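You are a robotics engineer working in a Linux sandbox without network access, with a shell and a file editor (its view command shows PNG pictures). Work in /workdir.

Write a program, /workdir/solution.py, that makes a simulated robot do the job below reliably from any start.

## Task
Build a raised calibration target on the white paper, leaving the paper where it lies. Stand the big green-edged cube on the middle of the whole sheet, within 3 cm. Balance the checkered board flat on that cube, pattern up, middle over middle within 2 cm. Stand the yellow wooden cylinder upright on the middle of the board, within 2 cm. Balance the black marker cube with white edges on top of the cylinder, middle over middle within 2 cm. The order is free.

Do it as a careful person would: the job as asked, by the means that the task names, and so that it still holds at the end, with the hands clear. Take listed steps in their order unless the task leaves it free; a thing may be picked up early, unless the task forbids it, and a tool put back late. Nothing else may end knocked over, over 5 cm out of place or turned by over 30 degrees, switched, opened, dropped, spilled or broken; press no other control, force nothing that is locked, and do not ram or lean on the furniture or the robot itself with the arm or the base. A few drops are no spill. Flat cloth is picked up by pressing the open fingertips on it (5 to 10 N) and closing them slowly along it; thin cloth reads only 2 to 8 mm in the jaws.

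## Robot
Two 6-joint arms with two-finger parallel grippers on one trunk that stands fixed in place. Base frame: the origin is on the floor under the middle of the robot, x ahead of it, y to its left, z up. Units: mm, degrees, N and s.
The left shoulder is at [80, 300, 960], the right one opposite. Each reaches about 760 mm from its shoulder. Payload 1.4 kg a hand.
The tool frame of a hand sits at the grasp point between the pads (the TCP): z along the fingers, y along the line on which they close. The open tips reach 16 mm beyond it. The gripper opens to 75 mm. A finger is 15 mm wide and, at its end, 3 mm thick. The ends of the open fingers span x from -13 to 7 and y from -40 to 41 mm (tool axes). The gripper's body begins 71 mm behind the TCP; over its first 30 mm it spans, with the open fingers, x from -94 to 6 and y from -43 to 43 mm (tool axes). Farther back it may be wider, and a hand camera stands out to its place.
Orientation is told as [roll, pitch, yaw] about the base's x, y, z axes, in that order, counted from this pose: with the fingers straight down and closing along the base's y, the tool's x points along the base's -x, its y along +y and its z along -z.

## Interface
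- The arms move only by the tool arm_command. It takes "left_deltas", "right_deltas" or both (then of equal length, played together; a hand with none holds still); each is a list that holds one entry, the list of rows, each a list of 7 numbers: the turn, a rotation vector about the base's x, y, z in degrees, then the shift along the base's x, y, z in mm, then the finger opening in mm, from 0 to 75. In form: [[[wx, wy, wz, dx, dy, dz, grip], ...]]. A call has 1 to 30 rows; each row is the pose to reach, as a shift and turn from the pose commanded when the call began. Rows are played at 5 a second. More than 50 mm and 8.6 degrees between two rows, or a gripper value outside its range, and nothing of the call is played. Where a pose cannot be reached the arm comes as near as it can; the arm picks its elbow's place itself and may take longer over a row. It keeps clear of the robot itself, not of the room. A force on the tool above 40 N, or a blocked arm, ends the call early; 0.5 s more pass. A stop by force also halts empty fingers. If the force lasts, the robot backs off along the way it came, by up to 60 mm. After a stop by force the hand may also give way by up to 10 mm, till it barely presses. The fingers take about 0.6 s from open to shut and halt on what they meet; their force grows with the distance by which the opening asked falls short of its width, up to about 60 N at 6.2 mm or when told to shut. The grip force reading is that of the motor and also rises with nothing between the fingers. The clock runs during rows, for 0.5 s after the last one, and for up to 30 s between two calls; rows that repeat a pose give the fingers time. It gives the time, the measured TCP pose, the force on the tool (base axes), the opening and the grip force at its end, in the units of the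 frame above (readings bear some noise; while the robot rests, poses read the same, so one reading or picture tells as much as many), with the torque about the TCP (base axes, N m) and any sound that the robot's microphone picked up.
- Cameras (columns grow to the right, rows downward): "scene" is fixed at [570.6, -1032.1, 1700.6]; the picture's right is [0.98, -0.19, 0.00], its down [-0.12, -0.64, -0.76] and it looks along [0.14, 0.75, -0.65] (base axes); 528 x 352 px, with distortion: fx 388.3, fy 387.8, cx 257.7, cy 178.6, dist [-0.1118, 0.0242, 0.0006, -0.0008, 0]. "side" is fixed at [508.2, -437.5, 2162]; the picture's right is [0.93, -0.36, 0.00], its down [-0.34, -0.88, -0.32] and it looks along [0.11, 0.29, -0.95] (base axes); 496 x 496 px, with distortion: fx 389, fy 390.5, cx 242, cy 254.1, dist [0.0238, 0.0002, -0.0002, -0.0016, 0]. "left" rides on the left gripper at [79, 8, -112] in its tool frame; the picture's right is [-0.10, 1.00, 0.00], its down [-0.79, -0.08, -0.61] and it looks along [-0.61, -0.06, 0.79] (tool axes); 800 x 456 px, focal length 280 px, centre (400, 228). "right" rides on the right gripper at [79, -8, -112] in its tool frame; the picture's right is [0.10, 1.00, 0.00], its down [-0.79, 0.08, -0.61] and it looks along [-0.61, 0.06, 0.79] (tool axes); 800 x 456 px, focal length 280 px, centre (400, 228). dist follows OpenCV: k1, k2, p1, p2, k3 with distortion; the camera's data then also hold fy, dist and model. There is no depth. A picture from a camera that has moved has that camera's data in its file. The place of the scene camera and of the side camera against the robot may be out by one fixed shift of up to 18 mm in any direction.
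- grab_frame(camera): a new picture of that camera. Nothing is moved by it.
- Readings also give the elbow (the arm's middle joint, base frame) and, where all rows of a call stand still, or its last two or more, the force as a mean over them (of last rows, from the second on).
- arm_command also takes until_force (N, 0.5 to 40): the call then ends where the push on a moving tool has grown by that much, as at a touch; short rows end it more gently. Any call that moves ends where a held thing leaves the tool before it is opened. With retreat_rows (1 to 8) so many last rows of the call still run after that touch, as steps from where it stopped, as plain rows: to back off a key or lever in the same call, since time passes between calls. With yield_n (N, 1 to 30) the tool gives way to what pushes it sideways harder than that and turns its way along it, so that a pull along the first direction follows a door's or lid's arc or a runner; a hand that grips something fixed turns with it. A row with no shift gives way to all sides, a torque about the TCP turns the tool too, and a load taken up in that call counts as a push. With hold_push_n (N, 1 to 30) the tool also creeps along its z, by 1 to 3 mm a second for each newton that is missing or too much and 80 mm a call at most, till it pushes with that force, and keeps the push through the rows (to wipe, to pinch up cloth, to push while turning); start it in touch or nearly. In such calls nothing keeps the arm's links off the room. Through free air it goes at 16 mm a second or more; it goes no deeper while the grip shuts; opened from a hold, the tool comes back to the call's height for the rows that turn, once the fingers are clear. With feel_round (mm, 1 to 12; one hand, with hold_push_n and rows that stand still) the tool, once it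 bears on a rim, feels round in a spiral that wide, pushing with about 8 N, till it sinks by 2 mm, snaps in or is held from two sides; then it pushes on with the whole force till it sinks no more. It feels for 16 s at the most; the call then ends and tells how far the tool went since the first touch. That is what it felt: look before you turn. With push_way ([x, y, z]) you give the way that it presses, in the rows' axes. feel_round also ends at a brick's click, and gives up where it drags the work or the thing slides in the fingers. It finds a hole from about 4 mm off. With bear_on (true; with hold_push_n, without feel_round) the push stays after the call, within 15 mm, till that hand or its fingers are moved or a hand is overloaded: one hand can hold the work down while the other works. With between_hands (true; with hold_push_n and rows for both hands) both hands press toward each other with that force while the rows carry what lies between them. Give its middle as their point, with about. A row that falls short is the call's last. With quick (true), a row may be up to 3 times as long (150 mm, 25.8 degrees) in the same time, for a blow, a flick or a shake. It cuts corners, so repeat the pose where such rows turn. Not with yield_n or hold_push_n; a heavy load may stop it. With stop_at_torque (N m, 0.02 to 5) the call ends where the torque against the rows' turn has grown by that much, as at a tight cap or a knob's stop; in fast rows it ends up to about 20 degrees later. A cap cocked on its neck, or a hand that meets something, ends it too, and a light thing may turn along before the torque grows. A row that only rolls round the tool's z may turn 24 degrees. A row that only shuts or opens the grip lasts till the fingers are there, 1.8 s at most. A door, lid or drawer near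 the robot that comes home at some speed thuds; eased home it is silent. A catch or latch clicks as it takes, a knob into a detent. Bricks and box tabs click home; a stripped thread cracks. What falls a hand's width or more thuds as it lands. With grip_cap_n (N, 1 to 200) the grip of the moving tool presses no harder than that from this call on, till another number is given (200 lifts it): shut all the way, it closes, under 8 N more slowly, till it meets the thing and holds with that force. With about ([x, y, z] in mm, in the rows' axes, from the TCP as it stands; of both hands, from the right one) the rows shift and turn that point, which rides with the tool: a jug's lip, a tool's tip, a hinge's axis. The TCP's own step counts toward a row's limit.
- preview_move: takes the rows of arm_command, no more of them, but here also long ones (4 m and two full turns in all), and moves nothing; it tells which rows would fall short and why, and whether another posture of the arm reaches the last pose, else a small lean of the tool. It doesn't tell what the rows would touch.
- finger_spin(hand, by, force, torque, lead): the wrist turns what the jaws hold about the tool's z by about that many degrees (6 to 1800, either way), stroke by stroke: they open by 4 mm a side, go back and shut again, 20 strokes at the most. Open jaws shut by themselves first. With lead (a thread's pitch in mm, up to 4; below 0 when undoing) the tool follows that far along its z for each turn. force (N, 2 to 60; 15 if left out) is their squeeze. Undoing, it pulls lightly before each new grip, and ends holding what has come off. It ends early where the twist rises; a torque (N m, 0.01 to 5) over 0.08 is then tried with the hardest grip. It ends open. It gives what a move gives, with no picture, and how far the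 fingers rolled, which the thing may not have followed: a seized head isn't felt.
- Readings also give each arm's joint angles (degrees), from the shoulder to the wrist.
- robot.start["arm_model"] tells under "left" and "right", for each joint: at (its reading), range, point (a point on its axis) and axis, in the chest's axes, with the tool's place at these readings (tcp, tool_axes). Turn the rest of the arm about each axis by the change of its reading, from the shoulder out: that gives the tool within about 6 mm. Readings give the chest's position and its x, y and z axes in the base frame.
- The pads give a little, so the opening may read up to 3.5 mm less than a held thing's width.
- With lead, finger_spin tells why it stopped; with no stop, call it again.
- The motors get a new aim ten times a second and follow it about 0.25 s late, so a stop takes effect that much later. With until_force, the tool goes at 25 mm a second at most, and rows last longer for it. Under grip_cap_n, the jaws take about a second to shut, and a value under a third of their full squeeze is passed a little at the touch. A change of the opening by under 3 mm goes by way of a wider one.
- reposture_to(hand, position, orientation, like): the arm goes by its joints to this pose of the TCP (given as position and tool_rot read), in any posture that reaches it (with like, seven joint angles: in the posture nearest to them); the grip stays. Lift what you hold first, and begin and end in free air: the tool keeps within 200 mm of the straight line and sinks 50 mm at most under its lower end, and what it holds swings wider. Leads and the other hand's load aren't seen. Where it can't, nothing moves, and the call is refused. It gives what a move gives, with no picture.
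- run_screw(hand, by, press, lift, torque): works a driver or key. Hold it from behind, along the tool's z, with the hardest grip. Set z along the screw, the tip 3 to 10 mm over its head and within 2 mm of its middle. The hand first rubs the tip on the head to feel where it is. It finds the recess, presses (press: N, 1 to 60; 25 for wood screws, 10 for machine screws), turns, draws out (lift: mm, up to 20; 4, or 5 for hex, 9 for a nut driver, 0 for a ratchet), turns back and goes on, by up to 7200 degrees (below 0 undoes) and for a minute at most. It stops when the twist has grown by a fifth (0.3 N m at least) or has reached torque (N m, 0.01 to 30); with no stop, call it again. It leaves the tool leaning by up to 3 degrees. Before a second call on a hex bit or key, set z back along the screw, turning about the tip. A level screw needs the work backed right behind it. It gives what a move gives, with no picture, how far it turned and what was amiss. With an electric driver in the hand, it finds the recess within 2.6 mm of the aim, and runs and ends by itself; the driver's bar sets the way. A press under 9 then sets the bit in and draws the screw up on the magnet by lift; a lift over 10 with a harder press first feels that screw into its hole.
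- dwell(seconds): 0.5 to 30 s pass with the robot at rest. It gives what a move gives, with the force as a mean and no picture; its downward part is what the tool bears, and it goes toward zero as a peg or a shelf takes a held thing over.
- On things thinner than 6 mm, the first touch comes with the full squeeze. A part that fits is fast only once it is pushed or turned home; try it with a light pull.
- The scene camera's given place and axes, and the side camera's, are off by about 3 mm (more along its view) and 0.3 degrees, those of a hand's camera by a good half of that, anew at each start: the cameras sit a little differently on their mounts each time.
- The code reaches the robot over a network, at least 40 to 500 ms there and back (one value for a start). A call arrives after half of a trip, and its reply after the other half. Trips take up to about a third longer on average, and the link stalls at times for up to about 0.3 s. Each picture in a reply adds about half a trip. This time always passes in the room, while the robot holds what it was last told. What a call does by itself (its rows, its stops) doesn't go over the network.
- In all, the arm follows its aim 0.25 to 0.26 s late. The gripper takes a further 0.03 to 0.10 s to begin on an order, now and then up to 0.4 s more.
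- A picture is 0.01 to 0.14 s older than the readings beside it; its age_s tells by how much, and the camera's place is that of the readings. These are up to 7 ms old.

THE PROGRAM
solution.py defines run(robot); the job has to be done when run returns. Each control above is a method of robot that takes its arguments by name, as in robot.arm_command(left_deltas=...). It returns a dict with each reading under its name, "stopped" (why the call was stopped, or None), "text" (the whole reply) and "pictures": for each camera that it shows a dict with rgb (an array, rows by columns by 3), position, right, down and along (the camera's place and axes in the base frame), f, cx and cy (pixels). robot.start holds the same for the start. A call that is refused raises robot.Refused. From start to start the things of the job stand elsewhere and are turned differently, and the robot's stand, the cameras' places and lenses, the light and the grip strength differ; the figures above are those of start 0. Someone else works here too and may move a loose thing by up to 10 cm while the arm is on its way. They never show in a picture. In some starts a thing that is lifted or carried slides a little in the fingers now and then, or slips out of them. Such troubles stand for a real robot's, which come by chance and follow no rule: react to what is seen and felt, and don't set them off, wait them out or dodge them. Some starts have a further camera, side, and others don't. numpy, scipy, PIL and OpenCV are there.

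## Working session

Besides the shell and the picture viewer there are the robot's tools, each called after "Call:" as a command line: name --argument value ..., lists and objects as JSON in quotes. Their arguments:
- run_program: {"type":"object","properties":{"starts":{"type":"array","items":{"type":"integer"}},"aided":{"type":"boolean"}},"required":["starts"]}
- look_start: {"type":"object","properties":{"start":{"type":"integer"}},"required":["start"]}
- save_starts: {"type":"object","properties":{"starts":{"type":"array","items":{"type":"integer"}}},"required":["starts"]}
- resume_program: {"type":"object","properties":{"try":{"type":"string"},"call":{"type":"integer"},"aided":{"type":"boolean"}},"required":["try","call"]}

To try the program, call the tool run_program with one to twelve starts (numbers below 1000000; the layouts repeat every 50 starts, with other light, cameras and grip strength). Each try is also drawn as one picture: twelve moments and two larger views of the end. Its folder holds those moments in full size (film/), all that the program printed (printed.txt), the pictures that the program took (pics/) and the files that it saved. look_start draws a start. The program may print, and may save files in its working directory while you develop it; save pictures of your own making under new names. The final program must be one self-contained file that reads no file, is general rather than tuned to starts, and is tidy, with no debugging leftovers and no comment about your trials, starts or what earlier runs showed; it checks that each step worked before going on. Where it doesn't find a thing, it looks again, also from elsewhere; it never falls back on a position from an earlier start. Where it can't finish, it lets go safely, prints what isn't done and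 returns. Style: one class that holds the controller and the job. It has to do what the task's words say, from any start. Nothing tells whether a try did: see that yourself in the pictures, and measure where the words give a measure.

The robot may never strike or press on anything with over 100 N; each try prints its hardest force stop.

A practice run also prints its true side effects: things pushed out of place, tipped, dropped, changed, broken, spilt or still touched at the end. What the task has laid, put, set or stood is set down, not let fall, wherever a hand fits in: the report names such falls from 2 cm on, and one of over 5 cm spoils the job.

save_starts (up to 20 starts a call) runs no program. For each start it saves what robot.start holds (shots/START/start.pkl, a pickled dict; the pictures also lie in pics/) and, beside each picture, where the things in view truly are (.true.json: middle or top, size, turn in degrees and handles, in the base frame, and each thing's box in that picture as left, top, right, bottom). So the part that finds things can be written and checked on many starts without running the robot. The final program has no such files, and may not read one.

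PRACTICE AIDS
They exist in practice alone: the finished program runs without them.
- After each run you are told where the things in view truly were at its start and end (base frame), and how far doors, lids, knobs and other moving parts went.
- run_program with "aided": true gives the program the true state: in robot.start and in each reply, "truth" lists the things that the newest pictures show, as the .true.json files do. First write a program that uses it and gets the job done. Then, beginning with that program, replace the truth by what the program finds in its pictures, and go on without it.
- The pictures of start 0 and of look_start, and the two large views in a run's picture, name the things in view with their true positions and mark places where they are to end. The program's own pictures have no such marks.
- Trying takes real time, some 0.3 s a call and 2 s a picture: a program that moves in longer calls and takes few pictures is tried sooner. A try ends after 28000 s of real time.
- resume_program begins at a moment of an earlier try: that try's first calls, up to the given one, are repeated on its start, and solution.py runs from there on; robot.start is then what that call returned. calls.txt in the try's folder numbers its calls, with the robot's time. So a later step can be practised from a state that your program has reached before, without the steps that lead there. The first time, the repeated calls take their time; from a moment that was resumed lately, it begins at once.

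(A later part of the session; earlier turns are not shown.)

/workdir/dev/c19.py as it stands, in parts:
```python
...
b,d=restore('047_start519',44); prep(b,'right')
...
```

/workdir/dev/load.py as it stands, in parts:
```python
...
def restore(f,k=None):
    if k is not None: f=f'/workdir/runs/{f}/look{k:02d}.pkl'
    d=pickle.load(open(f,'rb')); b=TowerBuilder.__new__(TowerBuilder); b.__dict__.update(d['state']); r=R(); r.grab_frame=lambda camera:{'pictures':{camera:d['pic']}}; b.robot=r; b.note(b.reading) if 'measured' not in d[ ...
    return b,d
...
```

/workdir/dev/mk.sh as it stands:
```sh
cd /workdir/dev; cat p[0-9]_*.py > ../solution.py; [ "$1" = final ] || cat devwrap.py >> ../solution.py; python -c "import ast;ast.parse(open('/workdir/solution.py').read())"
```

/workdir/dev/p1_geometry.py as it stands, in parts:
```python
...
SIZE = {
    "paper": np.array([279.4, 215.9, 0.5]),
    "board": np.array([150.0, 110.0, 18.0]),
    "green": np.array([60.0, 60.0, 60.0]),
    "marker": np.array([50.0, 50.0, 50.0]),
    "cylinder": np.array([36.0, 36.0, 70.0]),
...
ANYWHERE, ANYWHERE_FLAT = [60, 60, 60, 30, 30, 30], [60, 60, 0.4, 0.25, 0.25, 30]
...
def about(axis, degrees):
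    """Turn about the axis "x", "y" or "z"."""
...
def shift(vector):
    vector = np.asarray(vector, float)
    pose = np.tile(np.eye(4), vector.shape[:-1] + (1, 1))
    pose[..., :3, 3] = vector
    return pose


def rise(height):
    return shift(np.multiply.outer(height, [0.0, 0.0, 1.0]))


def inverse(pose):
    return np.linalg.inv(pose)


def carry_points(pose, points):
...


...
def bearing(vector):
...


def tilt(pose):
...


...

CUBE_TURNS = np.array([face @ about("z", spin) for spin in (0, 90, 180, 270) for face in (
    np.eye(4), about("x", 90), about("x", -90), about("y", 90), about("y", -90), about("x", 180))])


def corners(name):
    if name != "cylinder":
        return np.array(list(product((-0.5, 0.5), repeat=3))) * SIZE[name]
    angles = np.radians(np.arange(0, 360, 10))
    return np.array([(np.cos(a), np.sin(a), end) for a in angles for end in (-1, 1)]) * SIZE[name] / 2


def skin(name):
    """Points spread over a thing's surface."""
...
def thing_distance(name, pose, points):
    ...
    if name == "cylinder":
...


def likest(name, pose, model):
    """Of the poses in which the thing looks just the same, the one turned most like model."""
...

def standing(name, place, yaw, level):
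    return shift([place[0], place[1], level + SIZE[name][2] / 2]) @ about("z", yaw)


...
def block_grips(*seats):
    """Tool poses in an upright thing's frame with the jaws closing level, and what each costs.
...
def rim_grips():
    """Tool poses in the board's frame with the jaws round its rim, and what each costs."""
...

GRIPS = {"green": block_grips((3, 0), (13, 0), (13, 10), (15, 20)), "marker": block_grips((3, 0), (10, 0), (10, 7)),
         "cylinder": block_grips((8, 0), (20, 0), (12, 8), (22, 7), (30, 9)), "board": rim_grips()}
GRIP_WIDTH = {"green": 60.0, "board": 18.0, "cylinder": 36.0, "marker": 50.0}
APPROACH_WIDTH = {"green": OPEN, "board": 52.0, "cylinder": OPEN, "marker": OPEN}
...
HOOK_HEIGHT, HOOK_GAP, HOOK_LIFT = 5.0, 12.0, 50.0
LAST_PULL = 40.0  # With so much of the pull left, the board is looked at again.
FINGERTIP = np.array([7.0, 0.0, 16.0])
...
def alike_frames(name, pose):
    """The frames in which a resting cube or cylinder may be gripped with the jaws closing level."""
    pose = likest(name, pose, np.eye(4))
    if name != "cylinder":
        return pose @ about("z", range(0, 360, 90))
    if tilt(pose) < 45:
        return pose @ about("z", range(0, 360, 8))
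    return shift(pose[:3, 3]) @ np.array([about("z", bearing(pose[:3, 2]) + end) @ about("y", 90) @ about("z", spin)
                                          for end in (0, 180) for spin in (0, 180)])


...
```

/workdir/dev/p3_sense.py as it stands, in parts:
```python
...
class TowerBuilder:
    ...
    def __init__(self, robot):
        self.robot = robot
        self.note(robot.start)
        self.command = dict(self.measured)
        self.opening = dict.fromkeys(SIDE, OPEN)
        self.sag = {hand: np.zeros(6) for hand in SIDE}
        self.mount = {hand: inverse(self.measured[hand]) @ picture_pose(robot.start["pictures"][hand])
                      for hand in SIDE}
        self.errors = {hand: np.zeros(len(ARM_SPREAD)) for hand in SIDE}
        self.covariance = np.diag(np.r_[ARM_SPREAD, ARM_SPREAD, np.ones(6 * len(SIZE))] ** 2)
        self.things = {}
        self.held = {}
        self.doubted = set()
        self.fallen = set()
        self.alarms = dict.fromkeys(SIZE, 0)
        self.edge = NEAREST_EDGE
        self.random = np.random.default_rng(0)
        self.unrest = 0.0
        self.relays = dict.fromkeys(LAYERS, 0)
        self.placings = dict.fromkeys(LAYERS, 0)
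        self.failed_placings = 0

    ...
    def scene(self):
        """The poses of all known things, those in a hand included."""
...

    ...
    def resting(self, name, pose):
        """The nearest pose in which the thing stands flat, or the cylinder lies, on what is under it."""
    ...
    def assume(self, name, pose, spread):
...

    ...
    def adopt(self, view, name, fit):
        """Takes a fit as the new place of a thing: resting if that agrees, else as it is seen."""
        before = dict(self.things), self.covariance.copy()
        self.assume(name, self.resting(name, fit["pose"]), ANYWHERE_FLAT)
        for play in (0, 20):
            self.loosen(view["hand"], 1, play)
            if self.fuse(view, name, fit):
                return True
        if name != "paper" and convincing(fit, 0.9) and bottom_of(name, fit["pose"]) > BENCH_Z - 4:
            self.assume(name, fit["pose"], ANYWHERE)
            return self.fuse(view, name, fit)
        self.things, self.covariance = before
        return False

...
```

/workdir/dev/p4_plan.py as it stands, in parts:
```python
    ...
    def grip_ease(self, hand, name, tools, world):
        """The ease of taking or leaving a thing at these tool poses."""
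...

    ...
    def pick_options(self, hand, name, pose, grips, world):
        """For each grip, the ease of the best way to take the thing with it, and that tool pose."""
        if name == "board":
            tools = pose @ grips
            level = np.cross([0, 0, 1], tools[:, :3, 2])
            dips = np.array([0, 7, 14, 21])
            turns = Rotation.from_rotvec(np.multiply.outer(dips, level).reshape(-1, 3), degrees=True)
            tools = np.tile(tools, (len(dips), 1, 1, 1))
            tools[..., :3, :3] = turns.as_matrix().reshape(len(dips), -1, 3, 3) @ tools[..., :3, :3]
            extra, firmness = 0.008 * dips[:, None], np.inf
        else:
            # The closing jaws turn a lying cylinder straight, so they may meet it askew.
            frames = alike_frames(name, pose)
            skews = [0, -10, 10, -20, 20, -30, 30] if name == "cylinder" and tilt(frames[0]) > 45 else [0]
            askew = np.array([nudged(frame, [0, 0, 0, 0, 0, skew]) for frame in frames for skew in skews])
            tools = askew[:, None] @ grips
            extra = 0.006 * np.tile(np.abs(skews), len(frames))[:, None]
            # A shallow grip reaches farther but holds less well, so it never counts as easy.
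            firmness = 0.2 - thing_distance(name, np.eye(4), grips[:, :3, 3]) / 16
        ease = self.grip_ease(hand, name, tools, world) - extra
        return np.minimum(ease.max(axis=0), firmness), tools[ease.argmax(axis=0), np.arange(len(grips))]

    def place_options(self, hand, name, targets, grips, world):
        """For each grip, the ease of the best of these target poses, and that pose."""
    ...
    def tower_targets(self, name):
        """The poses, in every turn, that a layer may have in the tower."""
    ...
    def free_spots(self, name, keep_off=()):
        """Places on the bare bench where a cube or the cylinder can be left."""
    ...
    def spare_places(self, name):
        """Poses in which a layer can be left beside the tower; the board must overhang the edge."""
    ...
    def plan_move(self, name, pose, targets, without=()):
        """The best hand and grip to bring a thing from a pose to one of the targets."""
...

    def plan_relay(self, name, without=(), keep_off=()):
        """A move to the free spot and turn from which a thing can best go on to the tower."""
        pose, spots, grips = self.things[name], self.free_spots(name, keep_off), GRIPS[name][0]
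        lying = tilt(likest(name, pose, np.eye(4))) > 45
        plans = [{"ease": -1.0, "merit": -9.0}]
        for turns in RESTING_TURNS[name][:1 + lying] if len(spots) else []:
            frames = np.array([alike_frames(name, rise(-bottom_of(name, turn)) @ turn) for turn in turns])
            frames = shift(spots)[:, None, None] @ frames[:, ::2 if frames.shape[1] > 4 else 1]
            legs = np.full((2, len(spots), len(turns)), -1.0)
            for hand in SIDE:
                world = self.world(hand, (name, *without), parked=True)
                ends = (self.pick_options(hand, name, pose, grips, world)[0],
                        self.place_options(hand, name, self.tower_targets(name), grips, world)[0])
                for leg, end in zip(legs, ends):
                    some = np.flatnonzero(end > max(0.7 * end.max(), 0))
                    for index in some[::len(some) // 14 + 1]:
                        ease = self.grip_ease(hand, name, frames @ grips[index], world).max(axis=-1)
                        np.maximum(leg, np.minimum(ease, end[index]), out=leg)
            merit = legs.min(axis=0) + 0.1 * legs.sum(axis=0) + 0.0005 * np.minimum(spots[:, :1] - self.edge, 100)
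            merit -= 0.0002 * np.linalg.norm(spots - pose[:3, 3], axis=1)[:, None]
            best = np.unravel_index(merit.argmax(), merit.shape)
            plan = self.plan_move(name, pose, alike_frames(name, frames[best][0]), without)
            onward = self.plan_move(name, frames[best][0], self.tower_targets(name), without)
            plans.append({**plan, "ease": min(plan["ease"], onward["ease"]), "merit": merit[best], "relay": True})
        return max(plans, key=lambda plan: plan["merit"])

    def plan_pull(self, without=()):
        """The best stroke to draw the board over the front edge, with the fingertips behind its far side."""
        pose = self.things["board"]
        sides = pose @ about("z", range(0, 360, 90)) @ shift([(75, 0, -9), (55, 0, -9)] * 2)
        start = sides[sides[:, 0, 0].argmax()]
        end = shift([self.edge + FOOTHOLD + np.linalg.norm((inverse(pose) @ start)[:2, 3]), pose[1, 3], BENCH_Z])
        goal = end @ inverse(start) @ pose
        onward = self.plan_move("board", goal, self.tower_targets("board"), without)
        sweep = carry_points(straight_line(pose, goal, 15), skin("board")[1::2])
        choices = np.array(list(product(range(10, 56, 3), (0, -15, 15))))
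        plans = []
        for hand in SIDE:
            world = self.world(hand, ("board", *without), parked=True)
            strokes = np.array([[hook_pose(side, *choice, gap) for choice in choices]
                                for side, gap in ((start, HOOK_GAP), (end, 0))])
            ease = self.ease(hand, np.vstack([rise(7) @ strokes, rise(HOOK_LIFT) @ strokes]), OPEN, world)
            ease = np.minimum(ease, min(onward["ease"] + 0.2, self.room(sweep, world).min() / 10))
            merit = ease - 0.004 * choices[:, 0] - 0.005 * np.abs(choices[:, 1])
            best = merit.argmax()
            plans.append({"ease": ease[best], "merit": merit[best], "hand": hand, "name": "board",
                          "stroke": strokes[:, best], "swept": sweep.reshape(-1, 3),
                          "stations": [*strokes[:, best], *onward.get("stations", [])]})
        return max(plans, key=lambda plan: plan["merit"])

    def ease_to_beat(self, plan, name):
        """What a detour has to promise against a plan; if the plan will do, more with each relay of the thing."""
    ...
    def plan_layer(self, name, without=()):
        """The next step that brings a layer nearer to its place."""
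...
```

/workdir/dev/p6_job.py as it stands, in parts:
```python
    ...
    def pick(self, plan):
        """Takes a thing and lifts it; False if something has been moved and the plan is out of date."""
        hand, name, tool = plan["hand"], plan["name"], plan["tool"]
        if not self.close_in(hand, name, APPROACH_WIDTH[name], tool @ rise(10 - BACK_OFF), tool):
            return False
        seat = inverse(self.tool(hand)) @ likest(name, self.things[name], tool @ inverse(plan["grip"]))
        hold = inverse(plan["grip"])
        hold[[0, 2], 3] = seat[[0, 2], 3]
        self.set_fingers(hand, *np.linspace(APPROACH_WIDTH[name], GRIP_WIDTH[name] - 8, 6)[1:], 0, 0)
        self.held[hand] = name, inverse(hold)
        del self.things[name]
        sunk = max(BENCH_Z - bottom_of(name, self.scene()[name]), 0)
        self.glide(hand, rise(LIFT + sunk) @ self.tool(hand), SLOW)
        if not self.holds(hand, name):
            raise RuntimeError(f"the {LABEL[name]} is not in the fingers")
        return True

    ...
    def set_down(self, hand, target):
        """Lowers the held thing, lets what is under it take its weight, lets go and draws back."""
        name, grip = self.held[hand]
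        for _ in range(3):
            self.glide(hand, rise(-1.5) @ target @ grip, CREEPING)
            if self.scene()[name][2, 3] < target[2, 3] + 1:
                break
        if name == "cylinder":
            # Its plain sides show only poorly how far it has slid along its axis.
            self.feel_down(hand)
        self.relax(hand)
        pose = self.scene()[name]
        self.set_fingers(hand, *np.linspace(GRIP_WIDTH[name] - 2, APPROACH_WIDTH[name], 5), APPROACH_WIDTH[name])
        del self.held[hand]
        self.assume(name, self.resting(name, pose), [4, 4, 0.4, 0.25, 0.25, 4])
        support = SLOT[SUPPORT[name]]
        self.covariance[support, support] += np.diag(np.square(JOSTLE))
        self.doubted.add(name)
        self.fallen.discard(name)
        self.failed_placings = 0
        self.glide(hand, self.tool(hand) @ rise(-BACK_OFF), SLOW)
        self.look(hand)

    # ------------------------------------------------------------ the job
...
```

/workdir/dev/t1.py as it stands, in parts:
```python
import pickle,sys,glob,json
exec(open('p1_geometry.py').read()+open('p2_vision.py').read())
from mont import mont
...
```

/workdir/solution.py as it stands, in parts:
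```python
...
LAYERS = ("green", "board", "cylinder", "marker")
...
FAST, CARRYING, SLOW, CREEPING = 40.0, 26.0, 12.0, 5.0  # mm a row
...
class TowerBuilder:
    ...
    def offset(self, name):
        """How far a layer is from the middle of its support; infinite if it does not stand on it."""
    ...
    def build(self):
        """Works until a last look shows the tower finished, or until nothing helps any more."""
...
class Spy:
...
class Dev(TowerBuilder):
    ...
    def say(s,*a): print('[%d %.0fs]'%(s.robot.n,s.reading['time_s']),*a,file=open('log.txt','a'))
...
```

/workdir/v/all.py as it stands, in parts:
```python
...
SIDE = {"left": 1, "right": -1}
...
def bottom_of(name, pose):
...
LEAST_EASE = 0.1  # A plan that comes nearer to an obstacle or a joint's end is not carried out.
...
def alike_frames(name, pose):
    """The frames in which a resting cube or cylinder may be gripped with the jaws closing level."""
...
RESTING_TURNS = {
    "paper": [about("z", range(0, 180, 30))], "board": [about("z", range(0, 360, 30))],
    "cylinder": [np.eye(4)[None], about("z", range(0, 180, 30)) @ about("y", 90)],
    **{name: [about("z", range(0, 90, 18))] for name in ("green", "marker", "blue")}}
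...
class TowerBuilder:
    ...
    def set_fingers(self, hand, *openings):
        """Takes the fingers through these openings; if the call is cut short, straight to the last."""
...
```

```bash
cd /workdir/dev; python - <<'E'
def sub(f,a,b):
    s=open(f).read(); assert s.count(a)==1,(f,a,s.count(a)); open(f,'w').write(s.replace(a,b))
sub('p1_geometry.py','''def standing(name, place, yaw, level):
''','''def lying(name, pose):
    return name == "cylinder" and 45 < tilt(pose) < 135


def toppled(pose, before):
    """The cylinder's pose with its z toward the end that was its top: it falls away from its foot."""
    foot = (before @ rise(-SIZE["cylinder"][2] / 2))[:3, 3]
    return pose if pose[:3, 2] @ (pose[:3, 3] - foot) > 0 else pose @ END_OVER_END


def standing(name, place, yaw, level):
''')
sub('p1_geometry.py','''def corners(name):
''','''def corners(name):
''')
sub('p1_geometry.py','''    np.eye(4), about("x", 90), about("x", -90), about("y", 90), about("y", -90), about("x", 180))])
''','''    np.eye(4), about("x", 90), about("x", -90), about("y", 90), about("y", -90), END_OVER_END)])
''')
sub('p1_geometry.py','''CUBE_TURNS = np.array(''','''END_OVER_END = about("x", 180)
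CUBE_TURNS = np.array(''')
sub('p1_geometry.py','''    pose = likest(name, pose, np.eye(4))
    if name != "cylinder":
        return pose @ about("z", range(0, 360, 90))
    if tilt(pose) < 45:
        return pose @ about("z", range(0, 360, 8))
    return shift(pose[:3, 3]) @ np.array([about("z", bearing(pose[:3, 2]) + end) @ about("y", 90) @ about("z", spin)
                                          for end in (0, 180) for spin in (0, 180)])
''','''    if lying(name, pose):
        return shift(pose[:3, 3]) @ about("z", bearing(pose[:3, 2])) @ about("y", 90) @ about("z", [0, 180])
    return likest(name, pose, np.eye(4)) @ about("z", range(0, 360, 8 if name == "cylinder" else 90))
''')
sub('p1_geometry.py','''GRIPS = {"green": block_grips((3, 0), (13, 0), (13, 10), (15, 20)), "marker": block_grips((3, 0), (10, 0), (10, 7)),
         "cylinder": block_grips((8, 0), (20, 0), (12, 8), (22, 7), (30, 9)), "board": rim_grips()}
''','''def cylinder_grips():
    """Grips from the cylinder's top end and, for when it lies, from its foot."""
    grips, costs = block_grips((8, 0), (20, 0), (12, 8), (22, 7), (30, 9))
    return np.concatenate([grips, END_OVER_END @ grips]), np.tile(costs, 2)


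GRIPS = {"green": block_grips((3, 0), (13, 0), (13, 10), (15, 20)), "marker": block_grips((3, 0), (10, 0), (10, 7)),
         "cylinder": cylinder_grips(), "board": rim_grips()}
''')
sub('p1_geometry.py','''LAST_PULL = 40.0''','''OVERRUN = 40.0  # So far a carrying hand goes on after it has lost its load.
LAST_PULL = 40.0''')
sub('p3_sense.py','''        pose = likest(name, pose, np.eye(4))
        if name == "cylinder" and tilt(pose) > 45:
            turn = about("z", bearing(pose[:3, 2])) @ about("y", 90)
        else:
            turn = about("z", bearing(pose[:3, 0]))
''','''        if lying(name, pose):
            turn = about("z", bearing(pose[:3, 2])) @ about("y", 90)
        else:
            turn = about("z", bearing(likest(name, pose, np.eye(4))[:3, 0]))
''')
sub('p3_sense.py','''        before = dict(self.things), self.covariance.copy()
''','''        before = dict(self.things), self.covariance.copy()
        if lying(name, fit["pose"]) and name in self.things:
            fit["pose"] = toppled(fit["pose"], self.things[name])
''')
sub('p3_sense.py','''        self.held = {}
''','''        self.held = {}
        self.taken_from = None
''')
sub('p4_plan.py','''if name == "cylinder" and tilt(frames[0]) > 45 else [0]''','''if lying(name, pose) else [0]''')
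sub('p4_plan.py','''        lying = tilt(likest(name, pose, np.eye(4))) > 45
        plans = [{"ease": -1.0, "merit": -9.0}]
        for turns in RESTING_TURNS[name][:1 + lying] if len(spots) else []:
''','''        postures = RESTING_TURNS[name][:1] + [about("z", range(0, 360, 30)) @ about("y", 90)] * lying(name, pose)
        plans = [{"ease": -1.0, "merit": -9.0}]
        for turns in postures if len(spots) else []:
''')
sub('p6_job.py','''        self.held[hand] = name, inverse(hold)
        del self.things[name]
''','''        self.held[hand] = name, inverse(hold)
        self.taken_from = self.things.pop(name)
''')
sub('p6_job.py','''        pose = self.scene()[name]
        self.set_fingers(hand, *np.linspace(GRIP''','''        pose = self.scene()[name]
        pose[2, 3] = target[2, 3]
        self.set_fingers(hand, *np.linspace(GRIP''')
sub('p6_job.py','''                del self.held[hand]
                self.assume(name, self.resting(name, pose), ANYWHERE_FLAT)
''','''                del self.held[hand]
                back = (self.taken_from - pose)[:3, 3] * [1, 1, 0]
                pose[:3, 3] += back * OVERRUN / max(np.linalg.norm(back), OVERRUN)
                self.assume(name, self.resting(name, pose), ANYWHERE_FLAT)
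''')
sub('p6_job.py','''            self.fallen.discard(name)
            raise RuntimeError(f"no way''','''            self.fallen.discard(name)
            if lying(name, self.things[name]):
                # It may still be possible to stand it on its other end.
                self.things[name] = self.things[name] @ END_OVER_END
            raise RuntimeError(f"no way''')
E
cat > c21.py <<'E'
exec(open('load.py').read())
from multiprocessing import Pool
def one(a):
    r,k,x,y,h=a; b,d=restore(r,k); b.taken_from=None
    p=shift([b.things['paper'][0,3]+x,b.things['paper'][1,3]+y,878])@about('z',h)@about('y',90)
    if min(thing_distance(n,q,carry_points(p,skin('cylinder'))).min() for n,q in b.things.items() if n not in('cylinder','paper'))<3: return None
    out=[]; t=time.time()
    for pose in (p,p@END_OVER_END):
        b.things['cylinder']=pose; pl=b.plan_layer('cylinder')
        out.append((pl['ease'],'lie' if pl.get('relay') and 'targets' in pl and lying('cylinder',pl['targets'][0]) else 'up' if pl.get('relay') else 'dir'))
    return r,x,y,h,out,time.time()-t
rng=np.random.default_rng(0)
A=[(r,k,rng.uniform(-150,80),rng.uniform(-300,-20),rng.uniform(-70,110)) for r,k in (('048_start623',34),('048_start607',44)) for _ in range(18)]
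with Pool(2) as P:
    for o in P.map(one,A):
        if o: print(o[0],'%4d %4d h%4d'%o[1:4],' | '.join('%.2f %s'%e for e in o[4]),'%.0fs'%o[5])
E
python c21.py
```

```text
048_start623   -3 -224 h -62 0.62 lie | 0.62 up 5s
048_start623 -146  -72 h  94 0.74 lie | 0.72 dir 3s
048_start623  -10  -95 h  27 0.74 lie | 0.74 up 5s
048_start623   65  -71 h -69 -1.00 dir | -1.00 dir 5s
048_start623   47 -290 h  61 0.00 lie | -0.04 dir 4s
048_start623 -109  -58 h  27 0.74 lie | 0.74 up 7s
048_start623  -81 -181 h -64 0.68 lie | 0.68 up 6s
048_start623 -121 -112 h  46 0.74 lie | 0.74 up 7s
048_start623   -8 -192 h 109 0.56 up | 0.56 lie 4s
048_start623   75 -108 h  47 0.08 lie | 0.08 up 4s
048_start623    8 -191 h -45 0.68 lie | 0.68 up 5s
048_start623   15 -152 h -14 0.74 lie | 0.74 up 5s
048_start623  -67 -139 h -12 0.74 lie | 0.74 up 5s
048_start623  -13 -205 h   0 0.74 lie | 0.74 up 4s
048_start623   54 -236 h  42 0.74 lie | 0.74 up 4s
048_start623 -130  -66 h  71 0.74 lie | 0.74 up 5s
048_start623  -94  -54 h -59 0.56 up | 0.56 lie 5s
048_start607  -72 -257 h  11 -0.87 dir | 0.74 up 3s
048_start607   33 -235 h -60 -1.00 dir | -1.00 dir 2s
048_start607  -56 -244 h -53 -0.87 dir | 0.53 up 2s
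048_start607  -16 -216 h  50 -0.87 lie | 0.56 up 2s
048_start607  -52 -126 h 109 -1.00 dir | -1.00 dir 2s
048_start607   68 -171 h  66 -1.00 dir | -1.00 dir 2s
048_start607  -35 -151 h  71 -0.87 lie | 0.38 up 3s
048_start607  -54  -94 h  58 -0.04 lie | 0.45 up 3s
048_start607   64 -267 h  61 -1.00 dir | -1.00 dir 2s
048_start607   63  -28 h -67 -1.00 dir | -1.00 dir 2s
048_start607 -115  -27 h  90 0.09 up | -0.87 lie 3s
048_start607   39 -165 h -28 -1.00 dir | -1.00 dir 2s
048_start607  -26 -176 h  97 -1.00 dir | -1.00 dir 2s
```

```bash
cd /workdir/dev; python - <<'E'
s=open('p4_plan.py').read()
a=s.index('    def plan_relay('); b=s.index('    def plan_pull(')
s=s[:a]+'''    def plan_via(self, name, spots, turns, targets, without):
        """A move to the spot and turn from which a thing can best go on to one of the targets."""
        pose, grips = self.things[name], GRIPS[name][0]
        frames = np.array([alike_frames(name, rise(-bottom_of(name, turn)) @ turn) for turn in turns])
        frames = shift(spots)[:, None, None] @ frames[:, ::2 if frames.shape[1] > 4 else 1]
        legs = np.full((2, len(spots), len(turns)), -1.0)
        for hand in SIDE:
            world = self.world(hand, (name, *without), parked=True)
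            ends = (self.pick_options(hand, name, pose, grips, world)[0],
                    self.place_options(hand, name, targets, grips, world)[0])
            for leg, end in zip(legs, ends):
                some = np.flatnonzero(end > max(0.7 * end.max(), 0))
                for index in some[::len(some) // 14 + 1]:
                    ease = self.grip_ease(hand, name, frames @ grips[index], world).max(axis=-1)
                    np.maximum(leg, np.minimum(ease, end[index]), out=leg)
        merit = legs.min(axis=0) + 0.1 * legs.sum(axis=0) + 0.0005 * np.minimum(spots[:, :1] - self.edge, 100)
        merit -= 0.0002 * np.linalg.norm(spots - pose[:3, 3], axis=1)[:, None]
        stop = frames[np.unravel_index(merit.argmax(), merit.shape)][0]
        plan = self.plan_move(name, pose, alike_frames(name, stop), without)
        return {**plan, "ease": min(plan["ease"], self.plan_move(name, stop, targets, without)["ease"]), "relay": True}

    def plan_relay(self, name, without=(), keep_off=()):
        """A move to a free spot on the way to the tower; a lying cylinder may first be laid another way round."""
        spots, targets = self.free_spots(name, keep_off), self.tower_targets(name)
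        if not len(spots):
            return {"ease": -1.0}
        plan = self.plan_via(name, spots, RESTING_TURNS[name][0], targets, without)
        if plan["ease"] < 0.4 and lying(name, self.things[name]):
            targets = np.concatenate([targets, self.spare_places(name)[::5]])
            turned = self.plan_via(name, spots, about("z", range(0, 360, 20)) @ about("y", 90), targets, without)
            if turned["ease"] > self.ease_to_beat(plan, name):
                return turned
        return plan

'''+s[b:]
open('p4_plan.py','w').write(s)
E
cat > c21.py <<'E'
exec(open('load.py').read())
from multiprocessing import Pool
def one(a):
    r,k,x,y,h=a; b,d=restore(r,k); b.taken_from=None
    p=shift([b.things['paper'][0,3]+x,b.things['paper'][1,3]+y,878])@about('z',h)@about('y',90)
    if min(thing_distance(n,q,carry_points(p,skin('cylinder'))).min() for n,q in b.things.items() if n not in('cylinder','paper'))<3: return None
    out=[]; t=time.time()
    for pose in (p,p@END_OVER_END):
        b.things['cylinder']=pose; b.relays['cylinder']=0; o=''
        for i in range(5):
            pl=b.plan_layer('cylinder'); kind='none' if pl['ease']<LEAST_EASE else 'dir' if not pl.get('relay') else 'lie' if lying('cylinder',pl['targets'][0]) else 'up'
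            o+=' %s %.2f'%(kind,pl['ease'])
            if kind in('none','dir'): break
            b.things['cylinder']=pl['targets'][0]; b.relays['cylinder']+=1
        out.append(o)
    return r,x,y,h,out,time.time()-t
rng=np.random.default_rng(0)
A=[(r,k,rng.uniform(-150,80),rng.uniform(-300,-20),rng.uniform(-70,110)) for r,k in (('048_start623',34),('048_start607',44)) for _ in range(18)]
with Pool(2) as P:
    for o in P.map(one,A):
        if o: print(o[0],'%4d %4d h%4d'%o[1:4],' | '.join(o[4]),'%.0fs'%o[5])
E
python c21.py
```

```text
048_start623   -3 -224 h -62  lie 0.62 dir 0.83 |  up 0.62 dir 1.04 7s
048_start623 -146  -72 h  94  up 0.56 dir 1.11 |  dir 0.72 3s
048_start623  -10  -95 h  27  lie 0.74 dir 0.83 |  up 0.74 dir 1.04 7s
048_start623   65  -71 h -69  none -1.00 |  none -1.00 9s
048_start623   47 -290 h  61  none 0.00 |  none -0.04 8s
048_start623 -109  -58 h  27  lie 0.74 dir 0.83 |  up 0.74 dir 1.09 9s
048_start623  -81 -181 h -64  up 0.56 dir 1.05 |  up 0.68 dir 1.05 5s
048_start623 -121 -112 h  46  lie 0.74 dir 0.83 |  up 0.74 dir 1.10 8s
048_start623   -8 -192 h 109  up 0.56 dir 1.04 |  lie 0.56 dir 0.83 7s
048_start623   75 -108 h  47  none 0.08 |  none -0.04 9s
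048_start623    8 -191 h -45  lie 0.68 dir 0.83 |  up 0.68 dir 1.04 7s
048_start623   15 -152 h -14  lie 0.74 dir 0.83 |  up 0.74 dir 1.04 7s
048_start623  -67 -139 h -12  lie 0.74 dir 0.83 |  up 0.74 dir 1.04 7s
048_start623  -13 -205 h   0  lie 0.74 dir 0.83 |  up 0.74 dir 1.04 7s
048_start623   54 -236 h  42  lie 0.74 dir 0.83 |  up 0.74 dir 1.04 7s
048_start623 -130  -66 h  71  lie 0.74 dir 0.83 |  up 0.74 dir 1.11 8s
048_start623  -94  -54 h -59  up 0.56 dir 1.10 |  lie 0.56 dir 0.83 8s
048_start607  -72 -257 h  11  lie 0.29 up 0.69 dir 1.11 |  up 0.74 dir 1.08 6s
048_start607   33 -235 h -60  none -1.00 |  none -1.00 5s
048_start607  -56 -244 h -53  lie 0.30 up 0.69 dir 1.08 |  up 0.53 dir 1.09 6s
048_start607  -16 -216 h  50  lie 0.17 up 0.69 dir 1.08 |  up 0.56 dir 1.10 5s
048_start607  -52 -126 h 109  none -1.00 |  none -1.00 5s
048_start607   68 -171 h  66  none -1.00 |  none -1.00 5s
048_start607  -35 -151 h  71  lie 0.38 up 0.72 dir 1.09 |  up 0.38 dir 1.08 7s
048_start607  -54  -94 h  58  none -0.04 |  up 0.45 dir 1.08 4s
048_start607   64 -267 h  61  none -1.00 |  none -1.00 5s
048_start607   63  -28 h -67  none -1.00 |  none -1.00 5s
048_start607 -115  -27 h  90  none 0.09 |  none 0.09 5s
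048_start607   39 -165 h -28  none -1.00 |  none -1.00 5s
048_start607  -26 -176 h  97  none -1.00 |  none -1.00 5s
```

```bash
cd /workdir/dev; cat > sliptest.py <<'E'

class Slip(Dev):
    done=False; cut=None
    def follow(s,hand,path,speed):
        if hand in s.held and speed==CARRYING and s.held[hand][0]=='cylinder' and not s.done:
            s.done=True; s.cut=np.random.default_rng(int(s.robot.start['pictures']['left']['rgb'].sum())).uniform(.35,.7)
        return super().follow(hand,path,speed)
    def play(s,hand,poses,openings):
        if s.cut:
            k=int(len(poses)*s.cut); s.cut=None; poses=poses[:k+2]
            super().play(hand,poses,[0]*k+[60]*2); s.say('SLIP at',s.scene()['cylinder'][:3,3]); s.set_fingers(hand,0,0,0,0)
            raise RuntimeError('test slip')
        return super().play(hand,poses,openings)
def run(robot):
    b=Slip(Spy(robot)); b.build(); b.say('END offsets',np.array([b.offset(n) for n in LAYERS]))
E
sh mk.sh; cat sliptest.py >> ../solution.py; python -c "import ast;ast.parse(open('/workdir/solution.py').read())" && echo built
```

```text
built
```

Call:
run_program --starts '[651,654,658,662,666,671,673,677,683,688,692,697]' --aided true

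```text
start 651: the program ran to its end; ended at 401 s after 172 calls; force stops 0; side effects: none; picture: runs/049_start651/film.png
truly, at the start (base frame, mm): test cube middle [600.0, 204.0, 890.0], turned 48.0 degrees; workbench top top [764.0, -80.0, 860.0], turned -90.0 degrees; calibration board middle [481.0, -282.0, 869.0], turned -90.0 degrees; wooden cylinder middle [666.0, -239.0, 895.0], turned 23.0 degrees; marker cube middle [413.0, 80.0, 885.0], turned -168.0 degrees; test cube middle [664.0, -400.0, 880.0], turned -90.0 degrees; paper sheet middle [630.0, -30.0, 860.0], its own corners [[527.0, 113.0, 860.0], [517.0, -166.0, 861.0], [733.0, -173.0, 860.0], [743.0, 106.0, 861.0]], 100% lying open
truly, at the end (base frame, mm): test cube middle [633.0, -31.0, 890.0], turned 57.0 degrees; workbench top top [764.0, -80.0, 860.0], turned -90.0 degrees; calibration board middle [635.0, -29.0, 929.0], turned -97.0 degrees; wooden cylinder middle [634.0, -31.0, 973.0], turned -26.0 degrees; marker cube middle [638.0, -29.0, 1033.0], turned -133.0 degrees; test cube middle [664.0, -400.0, 880.0], turned -90.0 degrees
Setback: test slip.
offsets [2.  3.3 2.2 4.2]

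start 654: the program ran to its end; ended at 335 s after 166 calls; force stops 0; side effects: none; picture: runs/049_start654/film.png
truly, at the start (base frame, mm): test cube middle [530.0, 264.0, 890.0], turned -136.0 degrees; workbench top top [764.0, -30.0, 860.0], turned -90.0 degrees; calibration board middle [440.0, -312.0, 869.0], turned -90.0 degrees; wooden cylinder middle [629.0, -268.0, 895.0], turned 130.0 degrees; marker cube middle [480.0, -4.0, 885.0], turned 137.0 degrees; test cube middle [661.0, -350.0, 880.0], turned -90.0 degrees; paper sheet middle [630.0, 20.0, 860.0], its own corners [[527.0, 163.0, 860.0], [517.0, -116.0, 861.0], [733.0, -123.0, 860.0], [743.0, 156.0, 861.0]], 100% lying open
truly, at the end (base frame, mm): test cube middle [631.0, 20.0, 890.0], turned -114.0 degrees; workbench top top [764.0, -30.0, 860.0], turned -90.0 degrees; calibration board middle [630.0, 19.0, 929.0], turned -72.0 degrees; wooden cylinder middle [631.0, 22.0, 973.0], turned 144.0 degrees; marker cube middle [632.0, 22.0, 1033.0], turned 172.0 degrees; test cube middle [661.0, -350.0, 880.0], turned -90.0 degrees
Setback: test slip.
offsets [0.5 1.6 4.4 0.4]

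start 658: the program ran to its end; ended at 458 s after 151 calls; force stops 0; side effects: yellow roller tipped; yellow roller was dropped, not set down; wooden cylinder was let fall 11 cm into its place; picture: runs/049_start658/film.png
truly, at the start (base frame, mm): test cube middle [537.0, 206.0, 890.0], turned 47.0 degrees; workbench top top [764.0, -30.0, 860.0], turned -90.0 degrees; calibration board middle [488.0, -312.0, 869.0], turned -90.0 degrees; wooden cylinder middle [717.0, -167.0, 895.0], turned 101.0 degrees; marker cube middle [447.0, 18.0, 885.0], turned 40.0 degrees; test cube middle [684.0, -350.0, 880.0], turned -90.0 degrees; paper sheet middle [630.0, 20.0, 860.0], its own corners [[527.0, 163.0, 860.0], [517.0, -116.0, 861.0], [733.0, -123.0, 860.0], [743.0, 156.0, 861.0]], 100% lying open
truly, at the end (base frame, mm): test cube middle [635.0, 21.0, 890.0], turned -37.0 degrees; workbench top top [764.0, -30.0, 860.0], turned -90.0 degrees; calibration board middle [633.0, 22.0, 929.0], turned -85.0 degrees; wooden cylinder middle [728.0, -120.0, 878.0], turned 19.0 degrees; marker cube middle [447.0, 18.0, 885.0], turned 40.0 degrees; test cube middle [684.0, -350.0, 880.0], turned -90.0 degrees
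Setback: test slip.
Setback: no way to take the cylinder.
Setback: no way to take the cylinder.
Setback: no way to take the cylinder.
Setback: no way to take the cylinder.
Setback: no way to take the cylinder.
Setback: no way to take the cylinder.
Setback: no way to take the cylinder.
Setback: no way to take the cylinder.
Setback: no way to take the cylinder.
Setback: no way to take the cylinder.
Setback: no way to take the cylinder.
Setback: no way to take the cylinder.
Setback: no way to take the cylinder.
Setback: no way to take the cylinder.
offsets [2.8 2.3 inf inf]

start 662: the program ran to its end; ended at 402 s after 167 calls; force stops 0; side effects: none; picture: runs/049_start662/film.png
truly, at the start (base frame, mm): test cube middle [455.0, 260.0, 890.0], turned -130.0 degrees; workbench top top [764.0, -30.0, 860.0], turned -90.0 degrees; calibration board middle [442.0, -366.0, 869.0], turned -90.0 degrees; wooden cylinder middle [685.0, -256.0, 895.0], turned 73.0 degrees; marker cube middle [476.0, -1.0, 885.0], turned 171.0 degrees; test cube middle [666.0, -350.0, 880.0], turned -90.0 degrees; paper sheet middle [630.0, 20.0, 860.0], its own corners [[527.0, 163.0, 860.0], [517.0, -116.0, 861.0], [733.0, -123.0, 860.0], [743.0, 156.0, 861.0]], 100% lying open
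truly, at the end (base frame, mm): test cube middle [627.0, 19.0, 890.0], turned -134.0 degrees; workbench top top [764.0, -30.0, 860.0], turned -90.0 degrees; calibration board middle [627.0, 20.0, 929.0], turned -79.0 degrees; wooden cylinder middle [628.0, 21.0, 973.0], turned 140.0 degrees; marker cube middle [632.0, 20.0, 1033.0], turned 156.0 degrees; test cube middle [666.0, -350.0, 880.0], turned -90.0 degrees
Setback: test slip.
offsets [10.6  1.   2.3  3. ]

start 666: the program ran to its end; ended at 412 s after 188 calls; force stops 0; side effects: none; picture: runs/049_start666/film.png
truly, at the start (base frame, mm): test cube middle [420.0, 271.0, 890.0], turned -160.0 degrees; workbench top top [764.0, -130.0, 860.0], turned -90.0 degrees; calibration board middle [457.0, -248.0, 869.0], turned -90.0 degrees; wooden cylinder middle [659.0, -289.0, 895.0], turned -144.0 degrees; marker cube middle [487.0, 16.0, 885.0], turned -14.0 degrees; test cube middle [654.0, -450.0, 880.0], turned -90.0 degrees; paper sheet middle [630.0, -80.0, 860.0], its own corners [[527.0, 63.0, 860.0], [517.0, -216.0, 861.0], [733.0, -223.0, 860.0], [743.0, 56.0, 861.0]], 100% lying open
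truly, at the end (base frame, mm): test cube middle [634.0, -82.0, 890.0], turned 124.0 degrees; workbench top top [764.0, -130.0, 860.0], turned -90.0 degrees; calibration board middle [636.0, -79.0, 929.0], turned -24.0 degrees; wooden cylinder middle [639.0, -79.0, 973.0], turned 120.0 degrees; marker cube middle [642.0, -79.0, 1033.0], turned 24.0 degrees; test cube middle [654.0, -450.0, 880.0], turned -90.0 degrees
Setback: test slip.
Setback: the cylinder cannot be set down as it is held.
offsets [3.2 3.1 4.6 1.3]

start 671: the program ran to its end; ended at 331 s after 156 calls; force stops 0; side effects: none; picture: runs/049_start671/film.png
truly, at the start (base frame, mm): test cube middle [523.0, 291.0, 890.0], turned 73.0 degrees; workbench top top [714.0, 20.0, 860.0], turned -90.0 degrees; calibration board middle [404.0, -242.0, 869.0], turned -90.0 degrees; wooden cylinder middle [711.0, -119.0, 895.0], turned 15.0 degrees; marker cube middle [394.0, 195.0, 885.0], turned 13.0 degrees; test cube middle [622.0, -300.0, 880.0], turned -90.0 degrees
truly, at the end (base frame, mm): test cube middle [578.0, 71.0, 890.0], turned -24.0 degrees; workbench top top [714.0, 20.0, 860.0], turned -90.0 degrees; calibration board middle [579.0, 73.0, 929.0], turned 17.0 degrees; wooden cylinder middle [586.0, 76.0, 973.0], turned 22.0 degrees; marker cube middle [589.0, 77.0, 1033.0], turned 64.0 degrees; test cube middle [622.0, -300.0, 880.0], turned -90.0 degrees
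Setback: test slip.
offsets [2.2 1.5 8.9 2.6]

start 673: the program ran to its end; ended at 352 s after 163 calls; force stops 0; side effects: none; picture: runs/049_start673/film.png
truly, at the start (base frame, mm): test cube middle [525.0, 258.0, 890.0], turned 123.0 degrees; workbench top top [764.0, -30.0, 860.0], turned -90.0 degrees; calibration board middle [452.0, -330.0, 869.0], turned -90.0 degrees; wooden cylinder middle [591.0, -295.0, 895.0], turned -68.0 degrees; marker cube middle [426.0, 172.0, 885.0], turned -117.0 degrees; test cube middle [651.0, -350.0, 880.0], turned -90.0 degrees; paper sheet middle [630.0, 20.0, 860.0], its own corners [[527.0, 163.0, 860.0], [517.0, -116.0, 861.0], [733.0, -123.0, 860.0], [743.0, 156.0, 861.0]], 100% lying open
truly, at the end (base frame, mm): test cube middle [632.0, 17.0, 890.0], turned 164.0 degrees; workbench top top [764.0, -30.0, 860.0], turned -90.0 degrees; calibration board middle [632.0, 17.0, 929.0], turned -25.0 degrees; wooden cylinder middle [634.0, 15.0, 973.0], turned -119.0 degrees; marker cube middle [636.0, 13.0, 1033.0], turned -115.0 degrees; test cube middle [651.0, -350.0, 880.0], turned -90.0 degrees
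Setback: test slip.
offsets [2.  1.1 3.6 1.7]

start 677: the program ran to its end; ended at 328 s after 160 calls; force stops 0; side effects: none; picture: runs/049_start677/film.png
truly, at the start (base frame, mm): test cube middle [549.0, 258.0, 890.0], turned -64.0 degrees; workbench top top [764.0, 20.0, 860.0], turned -90.0 degrees; calibration board middle [511.0, -257.0, 869.0], turned -90.0 degrees; wooden cylinder middle [608.0, -123.0, 895.0], turned 56.0 degrees; marker cube middle [454.0, 145.0, 885.0], turned 147.0 degrees; test cube middle [680.0, -300.0, 880.0], turned -90.0 degrees; paper sheet middle [630.0, 70.0, 860.0], its own corners [[527.0, 213.0, 860.0], [517.0, -66.0, 861.0], [733.0, -73.0, 860.0], [743.0, 206.0, 861.0]], 100% lying open
truly, at the end (base frame, mm): test cube middle [630.0, 68.0, 890.0], turned -131.0 degrees; workbench top top [764.0, 20.0, 860.0], turned -90.0 degrees; calibration board middle [628.0, 71.0, 929.0], turned -1.0 degrees; wooden cylinder middle [630.0, 71.0, 973.0], turned 42.0 degrees; marker cube middle [633.0, 68.0, 1033.0], turned 179.0 degrees; test cube middle [680.0, -300.0, 880.0], turned -90.0 degrees
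Setback: test slip.
offsets [2.2 3.1 3.  3.4]

start 683: the program ran to its end; ended at 345 s after 146 calls; force stops 0; side effects: none; picture: runs/049_start683/film.png
truly, at the start (base frame, mm): test cube middle [454.0, 284.0, 890.0], turned -48.0 degrees; workbench top top [764.0, -30.0, 860.0], turned -90.0 degrees; calibration board middle [450.0, -142.0, 869.0], turned -90.0 degrees; wooden cylinder middle [753.0, -175.0, 895.0], turned -170.0 degrees; marker cube middle [435.0, 154.0, 885.0], turned -157.0 degrees; test cube middle [685.0, -350.0, 880.0], turned -90.0 degrees; paper sheet middle [630.0, 20.0, 860.0], its own corners [[527.0, 163.0, 860.0], [517.0, -116.0, 861.0], [733.0, -123.0, 860.0], [743.0, 156.0, 861.0]], 100% lying open
truly, at the end (base frame, mm): test cube middle [631.0, 18.0, 890.0], turned -32.0 degrees; workbench top top [764.0, -30.0, 860.0], turned -90.0 degrees; calibration board middle [628.0, 23.0, 929.0], turned -64.0 degrees; wooden cylinder middle [630.0, 24.0, 973.0], turned -179.0 degrees; marker cube middle [634.0, 23.0, 1033.0], turned 164.0 degrees; test cube middle [685.0, -350.0, 880.0], turned -90.0 degrees
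Setback: test slip.
offsets [1.3 4.7 4.5 2.2]

start 688: the program ran to its end; ended at 421 s after 195 calls; force stops 0; side effects: none; picture: runs/049_start688/film.png
truly, at the start (base frame, mm): test cube middle [513.0, 413.0, 890.0], turned -169.0 degrees; workbench top top [764.0, 20.0, 860.0], turned -90.0 degrees; calibration board middle [459.0, -221.0, 869.0], turned -90.0 degrees; wooden cylinder middle [573.0, -209.0, 895.0], turned 7.0 degrees; marker cube middle [423.0, 68.0, 885.0], turned 149.0 degrees; test cube middle [672.0, -300.0, 880.0], turned -90.0 degrees
truly, at the end (base frame, mm): test cube middle [631.0, 69.0, 890.0], turned 149.0 degrees; workbench top top [764.0, 20.0, 860.0], turned -90.0 degrees; calibration board middle [631.0, 70.0, 929.0], turned -87.0 degrees; wooden cylinder middle [633.0, 73.0, 973.0], turned 53.0 degrees; marker cube middle [636.0, 72.0, 1033.0], turned 141.0 degrees; test cube middle [672.0, -300.0, 880.0], turned -90.0 degrees
Setback: test slip.
Setback: the left hand stopped in row 12 (left hand): the held thing left the tool; the commanded pose is now the measured one.
offsets [1.4 1.3 4.5 1.7]

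start 692: the program ran to its end; ended at 445 s after 215 calls; force stops 0; side effects: none; picture: runs/049_start692/film.png
truly, at the start (base frame, mm): test cube middle [434.0, 239.0, 890.0], turned 103.0 degrees; workbench top top [764.0, -30.0, 860.0], turned -90.0 degrees; calibration board middle [541.0, -351.0, 869.0], turned -90.0 degrees; wooden cylinder middle [596.0, -211.0, 895.0], turned -142.0 degrees; marker cube middle [441.0, -16.0, 885.0], turned -70.0 degrees; test cube middle [685.0, -350.0, 880.0], turned -90.0 degrees; paper sheet middle [630.0, 20.0, 860.0], its own corners [[527.0, 163.0, 860.0], [517.0, -116.0, 861.0], [733.0, -123.0, 860.0], [743.0, 156.0, 861.0]], 100% lying open
truly, at the end (base frame, mm): test cube middle [632.0, 17.0, 890.0], turned 136.0 degrees; workbench top top [764.0, -30.0, 860.0], turned -90.0 degrees; calibration board middle [632.0, 18.0, 929.0], turned -103.0 degrees; wooden cylinder middle [635.0, 19.0, 973.0], turned -84.0 degrees; marker cube middle [638.0, 19.0, 1033.0], turned -106.0 degrees; test cube middle [685.0, -350.0, 880.0], turned -90.0 degrees
Setback: test slip.
offsets [2.1 0.7 5.6 1.7]

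start 697: the program ran to its end; ended at 411 s after 197 calls; force stops 0; side effects: none; picture: runs/049_start697/film.png
truly, at the start (base frame, mm): test cube middle [496.0, 304.0, 890.0], turned -64.0 degrees; workbench top top [714.0, -30.0, 860.0], turned -90.0 degrees; calibration board middle [415.0, -299.0, 869.0], turned -90.0 degrees; wooden cylinder middle [469.0, -164.0, 895.0], turned 147.0 degrees; marker cube middle [394.0, 62.0, 885.0], turned -85.0 degrees; test cube middle [633.0, -350.0, 880.0], turned -90.0 degrees; paper sheet middle [580.0, 20.0, 860.0], its own corners [[477.0, 163.0, 860.0], [467.0, -116.0, 861.0], [683.0, -123.0, 860.0], [693.0, 156.0, 861.0]], 100% lying open
truly, at the end (base frame, mm): test cube middle [581.0, 21.0, 890.0], turned -130.0 degrees; workbench top top [714.0, -30.0, 860.0], turned -90.0 degrees; calibration board middle [580.0, 21.0, 929.0], turned -97.0 degrees; wooden cylinder middle [585.0, 19.0, 973.0], turned 90.0 degrees; marker cube middle [590.0, 15.0, 1033.0], turned -122.0 degrees; test cube middle [633.0, -350.0, 880.0], turned -90.0 degrees
Setback: test slip.
offsets [0.8 1.1 7.7 3.9]
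```

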